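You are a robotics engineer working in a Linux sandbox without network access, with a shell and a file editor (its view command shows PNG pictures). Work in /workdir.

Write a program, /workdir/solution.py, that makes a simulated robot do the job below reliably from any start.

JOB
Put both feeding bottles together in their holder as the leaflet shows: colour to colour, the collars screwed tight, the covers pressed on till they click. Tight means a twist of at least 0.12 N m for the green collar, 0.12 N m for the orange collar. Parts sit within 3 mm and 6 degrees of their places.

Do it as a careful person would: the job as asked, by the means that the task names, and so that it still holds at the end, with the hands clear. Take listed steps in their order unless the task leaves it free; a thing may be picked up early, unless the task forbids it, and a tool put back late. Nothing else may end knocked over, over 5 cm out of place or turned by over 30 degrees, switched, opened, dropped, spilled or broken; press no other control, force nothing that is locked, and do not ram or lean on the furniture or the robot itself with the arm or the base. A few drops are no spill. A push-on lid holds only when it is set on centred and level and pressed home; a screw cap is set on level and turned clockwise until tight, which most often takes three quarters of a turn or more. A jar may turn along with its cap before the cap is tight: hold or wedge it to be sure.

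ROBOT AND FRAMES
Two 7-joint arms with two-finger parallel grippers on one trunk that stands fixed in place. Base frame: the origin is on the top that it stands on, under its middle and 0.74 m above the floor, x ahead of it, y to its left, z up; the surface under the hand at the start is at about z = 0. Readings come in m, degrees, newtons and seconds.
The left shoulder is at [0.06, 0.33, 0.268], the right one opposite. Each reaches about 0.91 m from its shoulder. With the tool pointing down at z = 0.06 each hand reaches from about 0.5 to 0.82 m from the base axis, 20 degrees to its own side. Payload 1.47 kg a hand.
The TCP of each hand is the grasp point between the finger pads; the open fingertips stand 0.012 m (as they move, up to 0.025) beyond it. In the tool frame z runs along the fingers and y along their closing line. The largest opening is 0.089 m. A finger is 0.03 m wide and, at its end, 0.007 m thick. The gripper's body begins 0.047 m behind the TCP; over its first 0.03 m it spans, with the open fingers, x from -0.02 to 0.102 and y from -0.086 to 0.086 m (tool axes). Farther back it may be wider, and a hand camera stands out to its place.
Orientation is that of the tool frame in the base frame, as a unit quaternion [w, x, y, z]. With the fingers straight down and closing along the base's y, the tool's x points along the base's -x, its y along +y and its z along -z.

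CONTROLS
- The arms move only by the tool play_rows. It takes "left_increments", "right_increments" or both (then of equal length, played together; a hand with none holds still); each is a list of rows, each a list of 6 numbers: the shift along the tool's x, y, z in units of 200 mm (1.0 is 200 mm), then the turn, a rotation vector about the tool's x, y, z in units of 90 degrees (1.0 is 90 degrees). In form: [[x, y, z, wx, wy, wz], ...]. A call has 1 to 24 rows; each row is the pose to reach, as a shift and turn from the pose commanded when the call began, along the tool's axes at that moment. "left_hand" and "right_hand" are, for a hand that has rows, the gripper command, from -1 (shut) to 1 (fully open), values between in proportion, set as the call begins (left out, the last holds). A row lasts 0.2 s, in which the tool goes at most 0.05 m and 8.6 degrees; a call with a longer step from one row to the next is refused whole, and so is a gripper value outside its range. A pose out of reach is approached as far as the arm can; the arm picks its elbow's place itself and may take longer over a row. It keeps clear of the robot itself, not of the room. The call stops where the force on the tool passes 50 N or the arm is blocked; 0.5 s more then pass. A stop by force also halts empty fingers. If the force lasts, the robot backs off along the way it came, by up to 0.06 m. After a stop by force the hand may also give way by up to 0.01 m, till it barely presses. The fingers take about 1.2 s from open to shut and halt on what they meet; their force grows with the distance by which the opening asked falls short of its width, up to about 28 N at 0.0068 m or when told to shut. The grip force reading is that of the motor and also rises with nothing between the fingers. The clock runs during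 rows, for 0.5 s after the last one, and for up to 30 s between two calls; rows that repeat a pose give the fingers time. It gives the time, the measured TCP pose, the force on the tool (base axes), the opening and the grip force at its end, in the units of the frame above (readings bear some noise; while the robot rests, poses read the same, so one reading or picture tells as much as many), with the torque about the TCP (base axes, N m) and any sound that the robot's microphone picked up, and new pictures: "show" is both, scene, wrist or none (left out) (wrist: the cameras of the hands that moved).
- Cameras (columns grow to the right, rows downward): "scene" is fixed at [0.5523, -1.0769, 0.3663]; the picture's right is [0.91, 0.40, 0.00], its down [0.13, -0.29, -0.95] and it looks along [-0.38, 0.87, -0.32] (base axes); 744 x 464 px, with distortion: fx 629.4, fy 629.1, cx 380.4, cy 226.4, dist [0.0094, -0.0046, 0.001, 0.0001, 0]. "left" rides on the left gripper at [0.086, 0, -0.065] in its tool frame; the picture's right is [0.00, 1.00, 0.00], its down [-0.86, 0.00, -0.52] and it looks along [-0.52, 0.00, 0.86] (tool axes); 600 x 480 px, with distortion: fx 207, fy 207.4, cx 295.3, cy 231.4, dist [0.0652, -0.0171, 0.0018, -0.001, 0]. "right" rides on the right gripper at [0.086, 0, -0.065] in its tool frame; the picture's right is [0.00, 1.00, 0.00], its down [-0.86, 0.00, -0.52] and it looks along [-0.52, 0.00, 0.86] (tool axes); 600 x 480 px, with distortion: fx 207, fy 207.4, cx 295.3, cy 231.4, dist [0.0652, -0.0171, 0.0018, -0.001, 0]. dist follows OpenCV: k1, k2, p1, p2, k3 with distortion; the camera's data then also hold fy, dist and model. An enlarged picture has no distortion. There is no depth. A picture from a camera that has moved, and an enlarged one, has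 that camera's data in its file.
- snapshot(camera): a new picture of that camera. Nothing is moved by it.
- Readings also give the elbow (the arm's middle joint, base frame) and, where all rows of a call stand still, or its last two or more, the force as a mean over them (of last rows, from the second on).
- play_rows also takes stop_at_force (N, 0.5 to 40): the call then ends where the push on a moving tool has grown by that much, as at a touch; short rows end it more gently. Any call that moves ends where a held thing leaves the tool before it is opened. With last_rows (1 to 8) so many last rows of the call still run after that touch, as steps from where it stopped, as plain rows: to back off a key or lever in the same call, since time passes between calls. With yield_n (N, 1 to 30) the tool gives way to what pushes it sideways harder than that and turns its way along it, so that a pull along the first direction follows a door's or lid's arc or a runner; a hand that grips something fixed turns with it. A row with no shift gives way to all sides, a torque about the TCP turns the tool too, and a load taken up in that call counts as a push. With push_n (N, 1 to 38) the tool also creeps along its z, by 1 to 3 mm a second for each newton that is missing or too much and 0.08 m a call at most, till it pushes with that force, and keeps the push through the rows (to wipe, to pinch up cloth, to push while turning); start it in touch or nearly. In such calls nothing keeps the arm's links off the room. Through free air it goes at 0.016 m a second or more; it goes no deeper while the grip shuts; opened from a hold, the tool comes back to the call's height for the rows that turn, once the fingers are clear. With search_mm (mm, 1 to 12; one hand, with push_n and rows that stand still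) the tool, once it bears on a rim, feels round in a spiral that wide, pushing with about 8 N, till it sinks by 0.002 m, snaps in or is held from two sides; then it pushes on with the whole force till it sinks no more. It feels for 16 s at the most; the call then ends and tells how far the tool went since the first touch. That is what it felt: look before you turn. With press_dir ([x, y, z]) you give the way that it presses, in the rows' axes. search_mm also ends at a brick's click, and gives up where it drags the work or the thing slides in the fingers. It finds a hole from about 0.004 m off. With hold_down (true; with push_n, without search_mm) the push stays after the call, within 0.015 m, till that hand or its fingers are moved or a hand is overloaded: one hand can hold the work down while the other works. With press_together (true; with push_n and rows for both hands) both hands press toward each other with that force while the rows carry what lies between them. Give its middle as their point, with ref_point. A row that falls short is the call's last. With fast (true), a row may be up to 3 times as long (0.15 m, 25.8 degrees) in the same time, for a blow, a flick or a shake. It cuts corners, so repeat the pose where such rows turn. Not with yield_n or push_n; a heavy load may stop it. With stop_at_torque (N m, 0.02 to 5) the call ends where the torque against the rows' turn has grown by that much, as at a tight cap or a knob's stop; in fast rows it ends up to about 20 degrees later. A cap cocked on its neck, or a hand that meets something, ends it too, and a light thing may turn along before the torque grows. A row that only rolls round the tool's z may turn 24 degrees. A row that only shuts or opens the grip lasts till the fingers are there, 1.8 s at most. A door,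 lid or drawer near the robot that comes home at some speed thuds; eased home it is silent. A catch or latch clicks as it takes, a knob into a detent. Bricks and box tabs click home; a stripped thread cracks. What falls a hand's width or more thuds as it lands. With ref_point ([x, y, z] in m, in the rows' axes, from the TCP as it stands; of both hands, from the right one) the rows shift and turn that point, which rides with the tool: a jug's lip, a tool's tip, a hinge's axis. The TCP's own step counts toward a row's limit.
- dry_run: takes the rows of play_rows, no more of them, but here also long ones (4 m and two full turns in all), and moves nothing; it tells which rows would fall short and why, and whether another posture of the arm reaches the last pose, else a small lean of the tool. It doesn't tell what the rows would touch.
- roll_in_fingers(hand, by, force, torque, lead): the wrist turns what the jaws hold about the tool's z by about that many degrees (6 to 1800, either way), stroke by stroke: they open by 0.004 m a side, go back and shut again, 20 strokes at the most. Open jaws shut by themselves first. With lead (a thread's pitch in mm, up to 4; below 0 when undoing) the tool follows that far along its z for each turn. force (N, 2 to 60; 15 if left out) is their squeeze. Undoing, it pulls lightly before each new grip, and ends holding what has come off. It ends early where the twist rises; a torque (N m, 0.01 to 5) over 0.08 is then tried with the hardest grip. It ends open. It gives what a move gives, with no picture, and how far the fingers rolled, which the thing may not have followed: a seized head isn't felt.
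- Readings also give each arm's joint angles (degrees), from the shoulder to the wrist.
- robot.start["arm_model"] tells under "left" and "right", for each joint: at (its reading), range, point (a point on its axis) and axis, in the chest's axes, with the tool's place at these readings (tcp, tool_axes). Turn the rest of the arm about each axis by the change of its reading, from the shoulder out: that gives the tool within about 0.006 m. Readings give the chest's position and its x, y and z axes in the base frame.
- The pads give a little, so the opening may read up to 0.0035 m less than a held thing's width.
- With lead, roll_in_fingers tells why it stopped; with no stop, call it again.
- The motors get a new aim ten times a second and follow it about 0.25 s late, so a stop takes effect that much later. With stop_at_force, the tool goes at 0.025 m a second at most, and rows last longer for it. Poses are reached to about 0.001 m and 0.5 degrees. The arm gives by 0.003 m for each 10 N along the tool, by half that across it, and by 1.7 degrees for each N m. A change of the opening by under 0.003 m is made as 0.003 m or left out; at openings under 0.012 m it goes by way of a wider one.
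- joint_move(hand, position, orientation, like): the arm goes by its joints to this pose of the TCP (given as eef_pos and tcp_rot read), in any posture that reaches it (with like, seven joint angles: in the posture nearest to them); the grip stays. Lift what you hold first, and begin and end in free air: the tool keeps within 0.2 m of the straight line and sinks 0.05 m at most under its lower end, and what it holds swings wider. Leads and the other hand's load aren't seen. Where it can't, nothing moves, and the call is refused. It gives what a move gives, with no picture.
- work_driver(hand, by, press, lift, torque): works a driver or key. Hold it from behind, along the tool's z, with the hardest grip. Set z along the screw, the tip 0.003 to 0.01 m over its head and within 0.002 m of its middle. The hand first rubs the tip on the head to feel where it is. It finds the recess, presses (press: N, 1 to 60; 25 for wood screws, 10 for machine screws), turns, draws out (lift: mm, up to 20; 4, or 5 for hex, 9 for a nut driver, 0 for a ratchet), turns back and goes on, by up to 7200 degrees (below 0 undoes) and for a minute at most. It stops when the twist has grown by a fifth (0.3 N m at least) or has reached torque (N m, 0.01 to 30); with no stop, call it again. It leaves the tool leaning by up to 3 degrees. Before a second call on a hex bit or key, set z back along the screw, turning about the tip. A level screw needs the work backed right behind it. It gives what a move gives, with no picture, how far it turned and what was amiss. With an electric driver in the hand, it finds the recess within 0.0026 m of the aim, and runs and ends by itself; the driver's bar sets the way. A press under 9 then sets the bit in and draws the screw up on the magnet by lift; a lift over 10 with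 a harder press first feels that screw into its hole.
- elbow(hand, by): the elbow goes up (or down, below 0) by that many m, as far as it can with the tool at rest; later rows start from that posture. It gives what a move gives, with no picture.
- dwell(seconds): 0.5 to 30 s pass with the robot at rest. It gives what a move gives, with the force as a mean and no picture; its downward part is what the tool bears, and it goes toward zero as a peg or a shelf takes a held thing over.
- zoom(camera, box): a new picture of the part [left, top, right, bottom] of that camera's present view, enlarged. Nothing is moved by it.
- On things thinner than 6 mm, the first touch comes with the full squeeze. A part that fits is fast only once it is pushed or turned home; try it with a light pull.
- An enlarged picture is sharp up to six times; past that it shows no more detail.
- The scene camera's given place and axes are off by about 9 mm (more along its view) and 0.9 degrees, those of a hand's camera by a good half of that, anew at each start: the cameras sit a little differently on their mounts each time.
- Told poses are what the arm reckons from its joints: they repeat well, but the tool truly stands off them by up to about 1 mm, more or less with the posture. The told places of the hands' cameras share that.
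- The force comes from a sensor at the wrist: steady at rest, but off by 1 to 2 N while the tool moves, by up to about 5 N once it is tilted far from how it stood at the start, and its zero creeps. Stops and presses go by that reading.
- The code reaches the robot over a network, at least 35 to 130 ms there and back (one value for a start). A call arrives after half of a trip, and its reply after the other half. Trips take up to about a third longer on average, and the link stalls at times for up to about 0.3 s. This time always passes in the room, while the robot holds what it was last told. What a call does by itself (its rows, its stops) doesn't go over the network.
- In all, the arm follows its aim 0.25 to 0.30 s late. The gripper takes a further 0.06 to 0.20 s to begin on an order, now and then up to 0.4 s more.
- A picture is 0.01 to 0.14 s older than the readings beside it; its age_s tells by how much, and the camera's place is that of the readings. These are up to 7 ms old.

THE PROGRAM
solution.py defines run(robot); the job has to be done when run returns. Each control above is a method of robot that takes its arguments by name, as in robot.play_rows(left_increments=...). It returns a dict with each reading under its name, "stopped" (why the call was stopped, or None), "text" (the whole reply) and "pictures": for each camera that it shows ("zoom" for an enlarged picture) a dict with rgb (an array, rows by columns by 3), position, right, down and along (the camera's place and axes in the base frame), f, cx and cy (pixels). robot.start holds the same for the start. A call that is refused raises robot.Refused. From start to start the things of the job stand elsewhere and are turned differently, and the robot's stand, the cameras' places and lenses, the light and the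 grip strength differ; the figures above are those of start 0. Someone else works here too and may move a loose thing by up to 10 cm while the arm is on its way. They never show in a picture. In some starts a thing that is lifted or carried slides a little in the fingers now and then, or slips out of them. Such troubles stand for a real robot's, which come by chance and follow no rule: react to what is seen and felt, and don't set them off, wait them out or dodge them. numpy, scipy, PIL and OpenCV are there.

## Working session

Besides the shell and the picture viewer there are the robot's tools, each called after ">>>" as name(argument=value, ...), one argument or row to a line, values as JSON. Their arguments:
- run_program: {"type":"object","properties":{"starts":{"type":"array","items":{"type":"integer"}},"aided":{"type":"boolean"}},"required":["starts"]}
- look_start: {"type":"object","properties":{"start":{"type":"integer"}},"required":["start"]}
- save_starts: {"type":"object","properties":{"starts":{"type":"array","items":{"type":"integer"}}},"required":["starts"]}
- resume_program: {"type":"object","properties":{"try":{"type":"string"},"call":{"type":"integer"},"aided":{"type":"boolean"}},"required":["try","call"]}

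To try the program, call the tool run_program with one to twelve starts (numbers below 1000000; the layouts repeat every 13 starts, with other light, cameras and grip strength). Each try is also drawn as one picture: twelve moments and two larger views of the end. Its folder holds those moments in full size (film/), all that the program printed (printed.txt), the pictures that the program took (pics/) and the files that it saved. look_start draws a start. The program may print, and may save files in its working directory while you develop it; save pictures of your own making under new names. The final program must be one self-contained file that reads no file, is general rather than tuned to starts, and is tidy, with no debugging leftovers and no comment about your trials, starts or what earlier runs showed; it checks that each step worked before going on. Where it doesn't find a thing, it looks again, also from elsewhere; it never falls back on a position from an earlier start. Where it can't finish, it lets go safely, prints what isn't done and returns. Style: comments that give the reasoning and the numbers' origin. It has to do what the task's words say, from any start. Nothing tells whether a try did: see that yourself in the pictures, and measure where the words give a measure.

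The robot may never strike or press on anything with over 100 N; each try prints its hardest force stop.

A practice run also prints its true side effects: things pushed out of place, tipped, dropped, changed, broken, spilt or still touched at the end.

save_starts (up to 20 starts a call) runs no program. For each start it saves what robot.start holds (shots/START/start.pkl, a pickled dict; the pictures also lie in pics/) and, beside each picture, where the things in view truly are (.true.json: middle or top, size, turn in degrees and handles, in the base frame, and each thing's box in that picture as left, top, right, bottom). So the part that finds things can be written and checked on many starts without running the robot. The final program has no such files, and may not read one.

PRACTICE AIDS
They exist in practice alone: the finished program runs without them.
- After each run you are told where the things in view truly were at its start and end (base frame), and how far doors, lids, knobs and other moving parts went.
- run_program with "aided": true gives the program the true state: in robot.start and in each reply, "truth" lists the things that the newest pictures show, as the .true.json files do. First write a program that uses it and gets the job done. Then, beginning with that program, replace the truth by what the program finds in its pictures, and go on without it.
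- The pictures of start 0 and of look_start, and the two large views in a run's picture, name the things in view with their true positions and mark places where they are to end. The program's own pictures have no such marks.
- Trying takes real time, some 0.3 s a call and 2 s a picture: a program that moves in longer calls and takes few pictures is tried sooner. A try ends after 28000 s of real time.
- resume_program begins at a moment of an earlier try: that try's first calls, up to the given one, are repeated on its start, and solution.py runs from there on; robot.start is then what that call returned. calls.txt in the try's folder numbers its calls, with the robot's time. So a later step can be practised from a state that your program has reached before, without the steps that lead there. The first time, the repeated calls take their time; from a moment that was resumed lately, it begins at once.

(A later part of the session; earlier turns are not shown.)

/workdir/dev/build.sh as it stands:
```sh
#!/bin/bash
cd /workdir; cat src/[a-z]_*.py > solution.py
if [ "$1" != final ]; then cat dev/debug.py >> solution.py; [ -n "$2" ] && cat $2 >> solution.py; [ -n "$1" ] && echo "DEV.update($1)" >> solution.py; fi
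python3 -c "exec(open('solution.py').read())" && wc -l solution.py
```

```bash
cd /workdir && ls src runs | head -100 && dev/build.sh final && wc -l solution.py && awk 'length>120' solution.py
```

```text
runs:
002_start1
003_start3
004_start2
005_start3
006_start1
007_start1
008_start1
009_start1
010_start1
011_start1
012_start22
012_start6
013_start26
013_start28
013_start32
013_start35
014_start35
015_start40
015_start42
015_start43
015_start44
015_start46
015_start47
015_start48
015_start49
015_start50
015_start51
016_start40
016_start42
017_start40
017_start42
018_start40
018_start42
018_start44
019_start40
019_start42
019_start44
020_start40
020_start42
020_start44
020_start46
021_start46
022_start46
023_start46
024_start46
025_start40
025_start41
025_start42
025_start44
025_start45
025_start46
026_start43
026_start47
026_start48
026_start49
026_start50
026_start51
027_start52
027_start53
027_start54
027_start57
027_start58
027_start60
027_start61
027_start62
027_start63
028_start53
028_start54
028_start55
028_start56
028_start58
028_start59
028_start64
028_start65
028_start66
029_start65
029_start67
029_start68
029_start69
029_start70
029_start71
029_start72
029_start73
029_start74
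030_start68
030_start69
030_start70
030_start71
030_start72
030_start74
030_start75
030_start76
030_start77
031_start69
032_start74
033_start69
034_start69
035_start78
035_start79
1963 solution.py
1963 solution.py
```

```bash
cd /workdir && sed -n 1,480p solution.py
```

```text
"""Puts two feeding bottles together in their holder, in the leaflet's order.

The right arm does the work and the left one keeps out of its way. Wide pictures from the hand camera
show where things stand. All parts are round, so each is then measured by fitting its outline to an
enlarged picture; the same fit calibrates the camera, tells whether a part has slid in the fingers and
checks that it sits right once it is let go. Bottles, vent tubes, teats, collars and covers are set on
in turn. A collar is screwed down until the wrist feels the twist, a cover is pressed until it clicks.
When a step fails, the table is looked over again; a part that has fallen is found and righted.
"""

from collections import Counter, namedtuple
from itertools import islice, product, takewhile

import cv2
import numpy as np
from scipy.optimize import least_squares
from scipy.spatial.transform import Rotation

MM = 1e-3
UP = np.array([0.0, 0.0, 1.0])


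# ---------------------------------------------------------------- geometry
# A pose is a 4 x 4 matrix; lengths are in metres and angles in degrees.

def pose_of(position, rotation=np.eye(3)):
    pose = np.eye(4)
    pose[:3, :3], pose[:3, 3] = rotation, position
    return pose


def turn(axis_times_degrees):
    return Rotation.from_rotvec(axis_times_degrees, degrees=True).as_matrix()


def apply(pose, points):
    return points @ pose[:3, :3].T + pose[:3, 3]


def at_height(position, z):
    return np.array([position[0], position[1], z])


def heading(degrees):
    return np.array([np.cos(np.radians(degrees)), np.sin(np.radians(degrees)), 0.0])


def bearing(vector):
    return np.degrees(np.arctan2(vector[1], vector[0]))


def apart(a, b):
    """Distance on the table's plane."""
    return float(np.hypot(a[0] - b[0], a[1] - b[1]))


def wrap(degrees):
    return (degrees + 180) % 360 - 180


def tilt_of(pose):
    return np.degrees(np.arccos(np.clip(pose[2, 2], -1, 1)))


def ramp(value, low, high):
    return np.clip((value - low) / (high - low), 0, 1)


def unit(vectors):
    return vectors / np.maximum(np.linalg.norm(vectors, axis=-1, keepdims=True), 1e-12)


def ray_hits_box(eye, points, low, high):
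    """Whether the way from the eye to each point leads through an axis-aligned box."""
    way = points - eye
    way = np.where(np.abs(way) < 1e-9, 1e-9, way)
    a, b = (np.asarray(low) - eye) / way, (np.asarray(high) - eye) / way
    enter, leave = np.minimum(a, b).max(-1), np.maximum(a, b).min(-1)
    return (enter < leave) & (enter < 1) & (leave > 0)


def fingertip(opening):
    """How far the fingertips stand beyond the TCP: they swing on 55 mm links, hinged 9 mm off the pad."""
    def drop(w):
        return np.sqrt(0.055 ** 2 - (w / 2 - 0.009) ** 2)
    return 0.012 + drop(opening) - drop(0.089)


class Solid:
    """A round part. Profile and rings are (radius, height) in mm; rings are edges seen inside its outline."""

    def __init__(self, profile, rings=(), above=-1.0):
        self.profile = np.array(profile, float) * MM
        self.rings = np.array(rings, float).reshape(-1, 2) * MM
        self.radius, self.height = self.profile.max(0)
        self.above = above * MM
        self.skin = np.array([r * heading(a) + z * UP for r, z in self.profile for a in range(0, 360, 30)])
        self.shell = np.r_[self.skin, self.surface(np.arange(0, self.height / MM, 4))]      # the same, closer set

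    def radius_at(self, heights):
        return np.interp(heights, self.profile[:, 1], self.profile[:, 0], left=0, right=0)

    def surface(self, heights):
        """Points all round the wall at those heights (mm)."""
        return np.array([self.radius_at(z * MM) * heading(a) + z * MM * UP for z in heights for a in range(0, 360, 15)])

    def upper(self, above):
        """The same part where only what lies above that height (mm) is in sight."""
        return Solid(self.profile / MM, self.rings / MM, above)

    def edges(self, eye):
        """Points on the edges seen from the eye and each edge's direction, all in the part's frame."""
        reach, side = np.hypot(eye[0], eye[1]), np.arctan2(eye[1], eye[0])
        points, directions, outline = [], [], []

        def add(r, z, angle, direction, on_outline):
            points.append(np.c_[r * np.cos(angle), r * np.sin(angle), z + 0 * angle])
            directions.append(direction)
            outline.append(np.full(len(angle), on_outline))

        for circles, on_outline in ((self.profile, True), (self.rings, False)):
            for r, z in circles:
                angle = side + np.linspace(0, 2 * np.pi, int(r / (0.3 * MM)) + 4, endpoint=False)
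                add(r, z, angle, np.c_[-np.sin(angle), np.cos(angle), 0 * angle], on_outline)
        # Along a wall the outline runs where the line of sight grazes it.
        for (r0, z0), (r1, z1) in zip(self.profile, self.profile[1:]):
            count = int((z1 - z0) / (2 * MM))
            if count:
                slope = (r1 - r0) / (z1 - z0)
                cosine = (r0 + slope * (eye[2] - z0)) / max(reach, 1e-6)
                share = (np.arange(count) + 0.5) / count
                for sign in (-1, 1) if abs(cosine) < 1 else ():
                    angle = np.full(count, side + sign * np.arccos(cosine))
                    add(r0 + share * (r1 - r0), z0 + share * (z1 - z0), angle,
                        np.c_[slope * np.cos(angle), slope * np.sin(angle), np.ones(count)], True)
        points, directions, outline = map(np.concatenate, (points, directions, outline))
        # A ring must have none of the part before it, an outline none before or behind it.
        steps = np.geomspace(0.7 * MM, 0.11, 36)
        steps = np.r_[steps, -steps]
        line = points[:, None] + steps[:, None] * unit(eye - points)[:, None]
        inside = np.hypot(line[..., 0], line[..., 1]) < self.radius_at(line[..., 2]) - 0.05 * MM
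        keep = ~inside[:, steps > 0].any(1) & ~(outline & inside.any(1)) & (points[:, 2] > self.above)
        return points[keep], directions[keep]

    def hides(self, eye, points):
        """Whether the part stands between the eye and the points, all in the part's frame."""
        heights = np.linspace(0, self.height, int(self.height / (3 * MM)))
        way = points - eye
        share = (heights - eye[2]) / np.where(np.abs(way[:, 2:]) < 1e-9, 1e-9, way[:, 2:])
        off = np.hypot(eye[0] + share * way[:, :1], eye[1] + share * way[:, 1:2])
        return ((off < self.radius_at(heights) + 1.5 * MM) & (share > 0) & (share < 1)).any(1)


# The parts' sizes, measured in enlarged pictures.
BOTTLE = Solid([(23, 0), (26.1, 3.8), (26.1, 82.2), (18, 96.2), (18, 112.2)],
               rings=[(18, 112.2), (15.3, 112.2), (26.2, 7.9), (26.2, 17.4), (26.2, 74.2), (26.2, 81.9)])
VENT = Solid([(4, 0), (4, 62), (13.7, 80), (13.7, 87.9), (17.5, 88), (17.5, 91.1), (9, 91.2), (9, 99.5), (7.5, 101.1)],
             rings=[(2.9, 101.1), (7.5, 101.1), (17.5, 91.1)])
TEAT = Solid([(17.5, 0), (17.5, 2.6), (13.3, 2.7), (13.3, 13.3), (10.9, 19.5), (5.4, 25.4), (5, 31), (6.2, 36.1),
              (3.7, 41.1)], rings=[(17.5, 2.6)])
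COLLAR = Solid([(23.3, 0), (23.3, 15.5), (20.9, 16.1), (20.9, 21.7)], rings=[(14.1, 21.7), (19.5, 0)])
COVER = Solid([(24.7, 0), (24.6, 10.5), (21, 34.3), (14, 45.7)], rings=[(14, 45.7)])
SOCKET = Solid([(32.6, 0), (32.6, 34.2)], rings=[(32.6, 34.2), (28.8, 34.2)], above=30)


# ---------------------------------------------------------------- pictures

# The hand camera's place in the tool frame, as the data sheet gives it.
MOUNT = pose_of([0.086, 0, -0.0642],
                Rotation.from_matrix(np.array([[0, 1, 0], [-0.856, 0, -0.517], [-0.517, 0, 0.856]]).T).as_matrix())


class View:
    """A picture of the hand camera. `error` is how the camera truly sits against its told place."""

    def __init__(self, picture, error, opening):
        self.rgb = np.asarray(picture["rgb"], np.float32)
        self.focal = np.array([picture["f"], picture.get("fy", picture["f"])])
        self.centre = np.array([picture["cx"], picture["cy"]])
        self.dist = picture.get("dist")
        axes = np.c_[picture["right"], picture["down"], picture["along"]]
        self.told = pose_of(picture["position"], Rotation.from_matrix(axes).as_matrix())
        self.tool = self.told @ np.linalg.inv(MOUNT)
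        self.error, self.opening = error, opening
        self.load = None        # a held part that is in the way: its Solid, and the room's pose in its frame
        self.gradients = {}

    @property
    def camera(self):
        return self.told @ self.error

    def project(self, points):
        local = apply(np.linalg.inv(self.camera), points)
        xy = local[..., :2] / np.maximum(local[..., 2:], 1e-3)
        if self.dist is not None:
            k1, k2, p1, p2, _ = self.dist
            x, y = xy[..., 0], xy[..., 1]
            r2 = x * x + y * y
            # The lens model holds only inside the picture; past its corners it would fold back.
            scale = 1 + k1 * np.minimum(r2, 3.5) + k2 * np.minimum(r2, 3.5) ** 2
            xy = np.stack([x * scale + 2 * p1 * x * y + p2 * (r2 + 2 * x * x),
                           y * scale + 2 * p2 * x * y + p1 * (r2 + 2 * y * y)], -1)
        return xy * self.focal + self.centre

    def pixels_per_metre(self, point):
        return self.focal[0] / max(apply(np.linalg.inv(self.camera), point)[2], 0.03)

    def sees(self, points):
        """Whether the points lie in the picture and not behind the fingers, the gripper's body or its load."""
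        pixel = self.project(points)
        seen = ((pixel > 2) & (pixel < np.array(self.rgb.shape[1::-1]) - 3)).all(-1)
        to_tool = np.linalg.inv(self.tool)
        eye, local = apply(to_tool, self.camera[:3, 3]), apply(to_tool, points)
        pad, tip = self.opening / 2 - 0.8 * MM, fingertip(self.opening) + 1 * MM
        for side in ([1, 1, 1], [1, -1, 1]):
            for low, high in (([-0.0155, pad, -0.03], [0.0155, pad + 0.009, tip]),
                              ([-0.0155, pad, -0.03], [0.0155, pad + 0.016, tip - 0.016]),
                              ([-0.02, pad, -0.1], [0.02, pad + 0.045, tip - 0.04]),
                              ([-0.04, 0, -0.2], [0.04, 0.06, -0.06])):
                seen &= ~ray_hits_box(eye * side, local * side, low, high)
        if self.load is not None:
            solid, to_part = self.load
            seen[seen] = ~solid.hides(apply(to_part, self.camera[:3, 3]), apply(to_part, points[seen]))
        return seen

    def gradient(self, blur):
        """Colour gradients along columns and rows. The root evens out bright and dim light."""
        blur = 0.8 * 1.35 ** round(np.log(max(blur / 0.8, 1)) / np.log(1.35))      # few sizes, to save memory
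        if blur not in self.gradients:
            self.gradients = dict(list(self.gradients.items())[-1:])
            smooth = cv2.GaussianBlur(np.sqrt(self.rgb / self.rgb.mean()), (0, 0), blur)
            self.gradients[blur] = [cv2.Sobel(smooth, cv2.CV_32F, *order) * blur / 8 for order in ((1, 0), (0, 1))]
        return self.gradients[blur]

    def contrast(self, pixels, normals, blur):
        """Edge strength at the pixels, across the given normals."""
        by_column, by_row = (sample(image, pixels) for image in self.gradient(blur))
        return np.linalg.norm(by_column * normals[..., :1] + by_row * normals[..., 1:], axis=-1)


def sample(image, pixels):
    return cv2.remap(image, pixels.astype(np.float32), None, cv2.INTER_LINEAR)


EDGE = 0.02     # contrast of a faint but real edge; grain stays under half of it


def seen_edges(view, solid, pose, hidden=None):
    """The part's edge points that the view shows (part's frame), with their pixels and picture normals."""
    points, directions = solid.edges(apply(np.linalg.inv(pose), view.camera[:3, 3]))
    seen = view.sees(apply(pose, points))
    if hidden is not None:
        seen &= ~hidden(view.camera[:3, 3], apply(pose, points))
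    points, directions = points[seen], directions[seen]
    pixels = view.project(apply(pose, points))
    along = unit(view.project(apply(pose, points + 0.2 * MM * directions)) - pixels)
    return points, pixels, along[:, ::-1] * [1, -1]


def match_edges(view, solid, pose, reach, hidden=None):
    """For each edge point the pixel of the nearest clear edge within reach, and a weight for it."""
    points, pixels, normals = seen_edges(view, solid, pose, hidden)
    if not len(points):
        return points, pixels, normals, np.zeros(0)
    span = max(reach * view.pixels_per_metre(pose[:3, 3]), 2.0)
    steps = np.linspace(-span, span, 25)
    strength = view.contrast(pixels[:, None] + steps[:, None] * normals[:, None], normals[:, None], span / 5)
    left, middle, right = strength[:, :-2], strength[:, 1:-1], strength[:, 2:]
    merit = (middle >= left) * (middle > right) * np.sqrt(middle) * np.exp(-(steps[1:-1] / span) ** 2)
    best = np.arange(len(points)), merit.argmax(1)
    left, middle, right = left[best], middle[best], right[best]
    between = 0.5 * (right - left) / np.maximum(2 * middle - left - right, 1e-9)
    offset = steps[1:-1][best[1]] + np.clip(between, -0.5, 0.5) * (steps[1] - steps[0])
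    return points, pixels + offset[:, None] * normals, normals, (merit[best] > 0) * ramp(middle, EDGE / 4, EDGE)


def edge_score(views, solid, pose, shifts=np.zeros((1, 3)), blur=0.4 * MM, hidden=None, most=1000):
    """How well the part's edges lie on the pictures' edges, for each shift of the part."""
    total, count = np.zeros(len(shifts)), 0
    for view in views:
        points, _, normals = seen_edges(view, solid, pose, hidden)
        points, normals = (values[::len(points) // most + 1] for values in (points, normals))
        if len(points):
            pixels = view.project(apply(pose, points) + shifts[:, None])
            scale = blur * view.pixels_per_metre(pose[:3, 3])
            across = view.contrast(pixels, normals, scale)
            along = view.contrast(pixels, normals[:, ::-1] * [1, -1], scale)
            # Contrast along an edge speaks against it, so clutter earns nothing.
            total += ((across - along) / (across + along + EDGE)).sum(1)
            count += len(points)
    return total / max(count, 30)


def fit_edges(views, solid, pose, spread, hidden=None, reaches=(3, 2, 1.2, 0.8)):
    """The pose near the given one at which the edges fit best.

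    spread: how far the part may be off, along (m) and about (degrees) the x, y, z of its present frame.
    """
    spread, start, change = np.array(spread, float), pose, np.zeros(6)

    def moved(by):
        return start @ pose_of(by[:3] * spread[:3], turn(by[3:] * spread[3:]))

    for reach in np.array(reaches) * MM:
        matches = [(view, view.pixels_per_metre(pose[:3, 3]), *match_edges(view, solid, pose, reach, hidden))
                   for view in views]

        def misfit(by):
            parts = [by * 0.3]
            for view, scale, points, pixels, normals, weights in matches:
                off = ((view.project(apply(moved(by), points)) - pixels) * normals).sum(1)
                parts.append(weights * off / max(0.3 * reach * scale, 0.5))
            return np.concatenate(parts)

        change = least_squares(misfit, change, loss="cauchy", x_scale=1.0, max_nfev=8).x
        pose = moved(change)
    return pose


def fit_standing(views, solid, position, reach, hidden=None):
    """Where an upright part of known height stands within reach of the position, and its edge score."""
    step = max(reach / 10, 1 * MM)
    line = np.arange(-reach, reach + step / 2, step)
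    shifts = np.array([(x, y, 0) for x in line for y in line if np.hypot(x, y) <= reach])
    pose = pose_of(position)
    pose[:3, 3] += shifts[edge_score(views, solid, pose, shifts, 0.6 * step, hidden).argmax()]
    pose = fit_edges(views, solid, pose, [0.005, 0.005, 0, 0, 0, 0], hidden)
    return pose[:3, 3], edge_score(views, solid, pose, hidden=hidden)[0]


def fit_any_pose(views, kind, point, is_coloured, hidden=None):
    """The pose and edge score of a part that may lie any way, with one of its anchors near the point."""
    solid, line = kind.solid, np.arange(-0.036, 0.0361, 0.003)
    ball = np.array([(x, y, z) for x in line for y in line for z in line if np.linalg.norm((x, y, z)) < 0.0165])
    disc = np.array([(x, y, 0) for x in line for y in line if np.hypot(x, y) < 0.037])
    tries = []
    # Most parts come to rest flat on the table, and then their height is known.
    resting = [(tilt, True) for tilt in (0, kind.lying, 180) if point[2] < solid.height + 0.02]
    for tilt, rests in resting + [(tilt, False) for tilt in range(0, 181, 15)]:
        for side in np.linspace(0, 360, max(round(24 * (1 + rests) * np.sin(np.radians(tilt))), 1), endpoint=False):
            for anchor in kind.anchors:
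                pose = pose_of(point, turn(side * UP) @ turn([0, tilt, 0])) @ pose_of(-anchor * UP)
                lowest = apply(pose, solid.skin)[:, 2].min()
                shifts = disc - lowest * UP if rests else ball[ball[:, 2] + lowest > -0.006]
                if len(shifts):
                    scores = edge_score(views, solid, pose, shifts, 2 * MM, hidden, most=50)
                    group = (rests, np.searchsorted([1, 50, 130], tilt))
                    tries.append((scores.max(), group, pose_of(shifts[scores.argmax()]) @ pose))
    tries.sort(key=lambda item: -item[0])
    # Standing, lying and upside down can look much alike, so the best of each group get a closer fit.
    best = None, 0
    for group in sorted({item[1] for item in tries}):
        starts = (pose for _, its_group, pose in tries if its_group == group and is_coloured(pose))
        for pose in islice(starts, 4 if group[1] == 2 else 2):
            pose = fit_edges(views, solid, pose, [0.01, 0.01, 0.01, 15, 15, 0], hidden, (6, 4, 3, 2, 1.2, 0.8))
            score = edge_score(views, solid, pose, hidden=hidden)[0]
            if score > best[1] and apply(pose, solid.skin)[:, 2].min() > -0.007 and is_coloured(pose):
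                best = pose, score
    return best


class Outline:
    """The edges of a gripped part just as one picture shows them, squashed or not; stands in for its Solid."""

    def __init__(self, view, solid, pose, squash=1):
        points, pixels, normals, weights = match_edges(view, solid, pose @ np.diag([1, squash, 1, 1]), 2 * MM)
        points = points * [1, squash, 1]
        picture_axes = (pose[:3, :3].T @ view.camera[:3, :2]).T
        depth = apply(np.linalg.inv(view.camera) @ pose, points)[:, 2:]
        points = points + (pixels - view.project(apply(pose, points))) * depth / view.focal @ picture_axes
        self.points = points[weights > 0.7]
        self.directions = (normals[:, ::-1] * [-1, 1] @ picture_axes)[weights > 0.7]

    def edges(self, eye):
        return self.points, self.directions


# ---------------------------------------------------------------- finding things on the table

BASE = np.array([0.06, -0.33, 0.0])     # the right arm's foot
MAST = np.zeros(3)
CELL = 4 * MM
GRID = np.stack(np.meshgrid(np.arange(-0.2, 0.88, CELL), np.arange(-0.92, 0.36, CELL), indexing="ij"), -1)
LEAFLET_WIDTH, LEAFLET_DEPTH, LEAFLET_HEIGHT = 0.42, 0.193, 0.265
SOCKET_PITCH = 0.11


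def near_the_arm():
    """The cells within the arm's reach that the robot itself does not stand on."""
    from_base = np.linalg.norm(GRID - BASE[:2], axis=-1)
    return (from_base > 0.065) & (from_base < 0.8) & (np.linalg.norm(GRID - MAST[:2], axis=-1) > 0.06)


def table_colour(views):
    """The table fills most of the ground round the arm, so the median there is its colour."""
    ground = np.array([BASE + r * heading(a) for r in np.arange(0.1, 0.45, 0.02) for a in range(-30, 100, 3)])
    pixels = np.concatenate([sample(v.rgb, v.project(ground)[None])[0][v.sees(ground)] for v in views])
    for _ in range(3):
        colour = np.median(pixels, axis=0)
        off = np.ptp(np.log((pixels + 4) / (colour + 4)), axis=1)
        pixels = pixels[off <= np.percentile(off, 75)]
    return colour


def colour_maps(view, table):
    """For each colour how surely each pixel has it. Ratios to the table's colour cancel light and cast."""
    ratio = np.log((cv2.GaussianBlur(view.rgb, (0, 0), 0.7) + 4) / (table + 4)).astype(np.float32)
    light = ratio[..., 1]
    # White things are 0.16 redder and 0.14 less blue than the table.
    red, blue = ratio[..., 0] - light - 0.16, ratio[..., 2] - light + 0.14
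    burnt_out = ramp(view.rgb.min(-1), 225, 245)
    grey = np.maximum(ramp(np.hypot(red, blue), 0.15, 0.08), burnt_out)
    maps = {"green": ramp(np.minimum(-red, -blue), 0.02, 0.12),
            "orange": ramp(red - blue, 0.12, 0.3) * ramp(red, -0.08, 0.0),
            "blue": ramp(blue - red + 0.3 * np.minimum(light, 0.4), 0.42, 0.52),
            "grey": grey * ramp(light, -0.7, -0.4),
            "white": grey * ramp(light, -0.15, 0.15),
            "dark": ramp(light, -0.3, -0.7),
            "table": ramp(np.hypot(red + 0.16, blue - 0.14), 0.14, 0.09) * ramp(light, -0.9, -0.6)}
    return {name: values.astype(np.float32) for name, values in maps.items()}


# What a part looks like from above: (colour, height, inner and outer radius in mm, share that is enough).
# A share of 0 means that the colour must be absent there.
def collar_marks(colour):
    return [(colour, 20, 15, 22, 0.8), ("dark", 22, 0, 10, 0.8), (colour, 11, 32, 38, 0)]


def cover_marks(colour):
    return [(colour, 42, 0, 12, 1), (colour, 15, 0, 22, 1), (colour, 20, 38, 44, 0)]


BOTTLE_MARKS = [("grey", 108, 0, 18, 0.8), ("grey", 45, 0, 24, 0.7), ("grey", 80, 40, 46, 0)]
TEAT_MARKS = [("orange", 3, 0, 15, 0.9), ("orange", 28, 0, 5, 0.9), ("orange", 10, 24, 30, 0)]
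VENT_MARKS = [("blue", 91, 0, 16, 0.9), ("blue", 91, 24, 30, 0)]
SOCKET_MARKS = [("dark", 30, 0, 22, 0.6), ("grey", 34, 27, 33, 0.8), ("dark", 34, 28, 36, 0)]


def covered(view, shapes):
    """Which pixels lie within the outline of one of the shapes, each a set of points."""
    mask = np.zeros(view.rgb.shape[:2], np.uint8)
    for points in shapes:
        cv2.fillConvexPoly(mask, cv2.convexHull(view.project(points).clip(-5000, 5000).astype(np.int32)), 1)
    return cv2.dilate(mask, np.ones((3, 3), np.uint8)) > 0


def cell_of(points):
    index = np.round((points[..., :2] - GRID[0, 0]) / CELL).astype(int).clip(0, np.array(GRID.shape[:2]) - 1)
    return index[..., 0], index[..., 1]


class Survey:
    """A few wide pictures, laid out on a grid over the table."""

    def __init__(self, views, table, hidden=None):
        self.views, self.table, self.hidden = views, table, hidden
        self.colours = [colour_maps(view, table) for view in views]
        self.layers = {}

    def layer(self, index, height):
        """Pixels of the grid lifted to that height (mm), and where the view sees it from near enough."""
        view = self.views[index]
        if (index, height) not in self.layers:
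            if len(self.layers) > 30:
                self.layers.clear()
            points = np.dstack([GRID, np.full(GRID.shape[:2], height * MM)])
            coarse, eye = points[1::3, 1::3], view.camera[:3, 3]
            seen = view.sees(coarse) & (np.linalg.norm(coarse - eye, axis=-1) < 0.6)
            if self.hidden is not None:
                seen &= ~self.hidden(eye, coarse)
            seen = cv2.resize(seen.astype(np.float32), GRID.shape[1::-1], interpolation=cv2.INTER_NEAREST)
            self.layers[index, height] = view.project(points).astype(np.float32), seen
        return self.layers[index, height]

    def share(self, index, colour_map, height, inner, outer):
        """How much of a ring round each cell has the colour in that view. Lengths are in mm."""
        pixels, seen = self.layer(index, round(height))
        line = np.arange(-15, 16) * CELL / MM
        radius = np.hypot(line, line[:, None])
        ring = ((radius >= inner) & (radius <= outer)).astype(np.float32)
```

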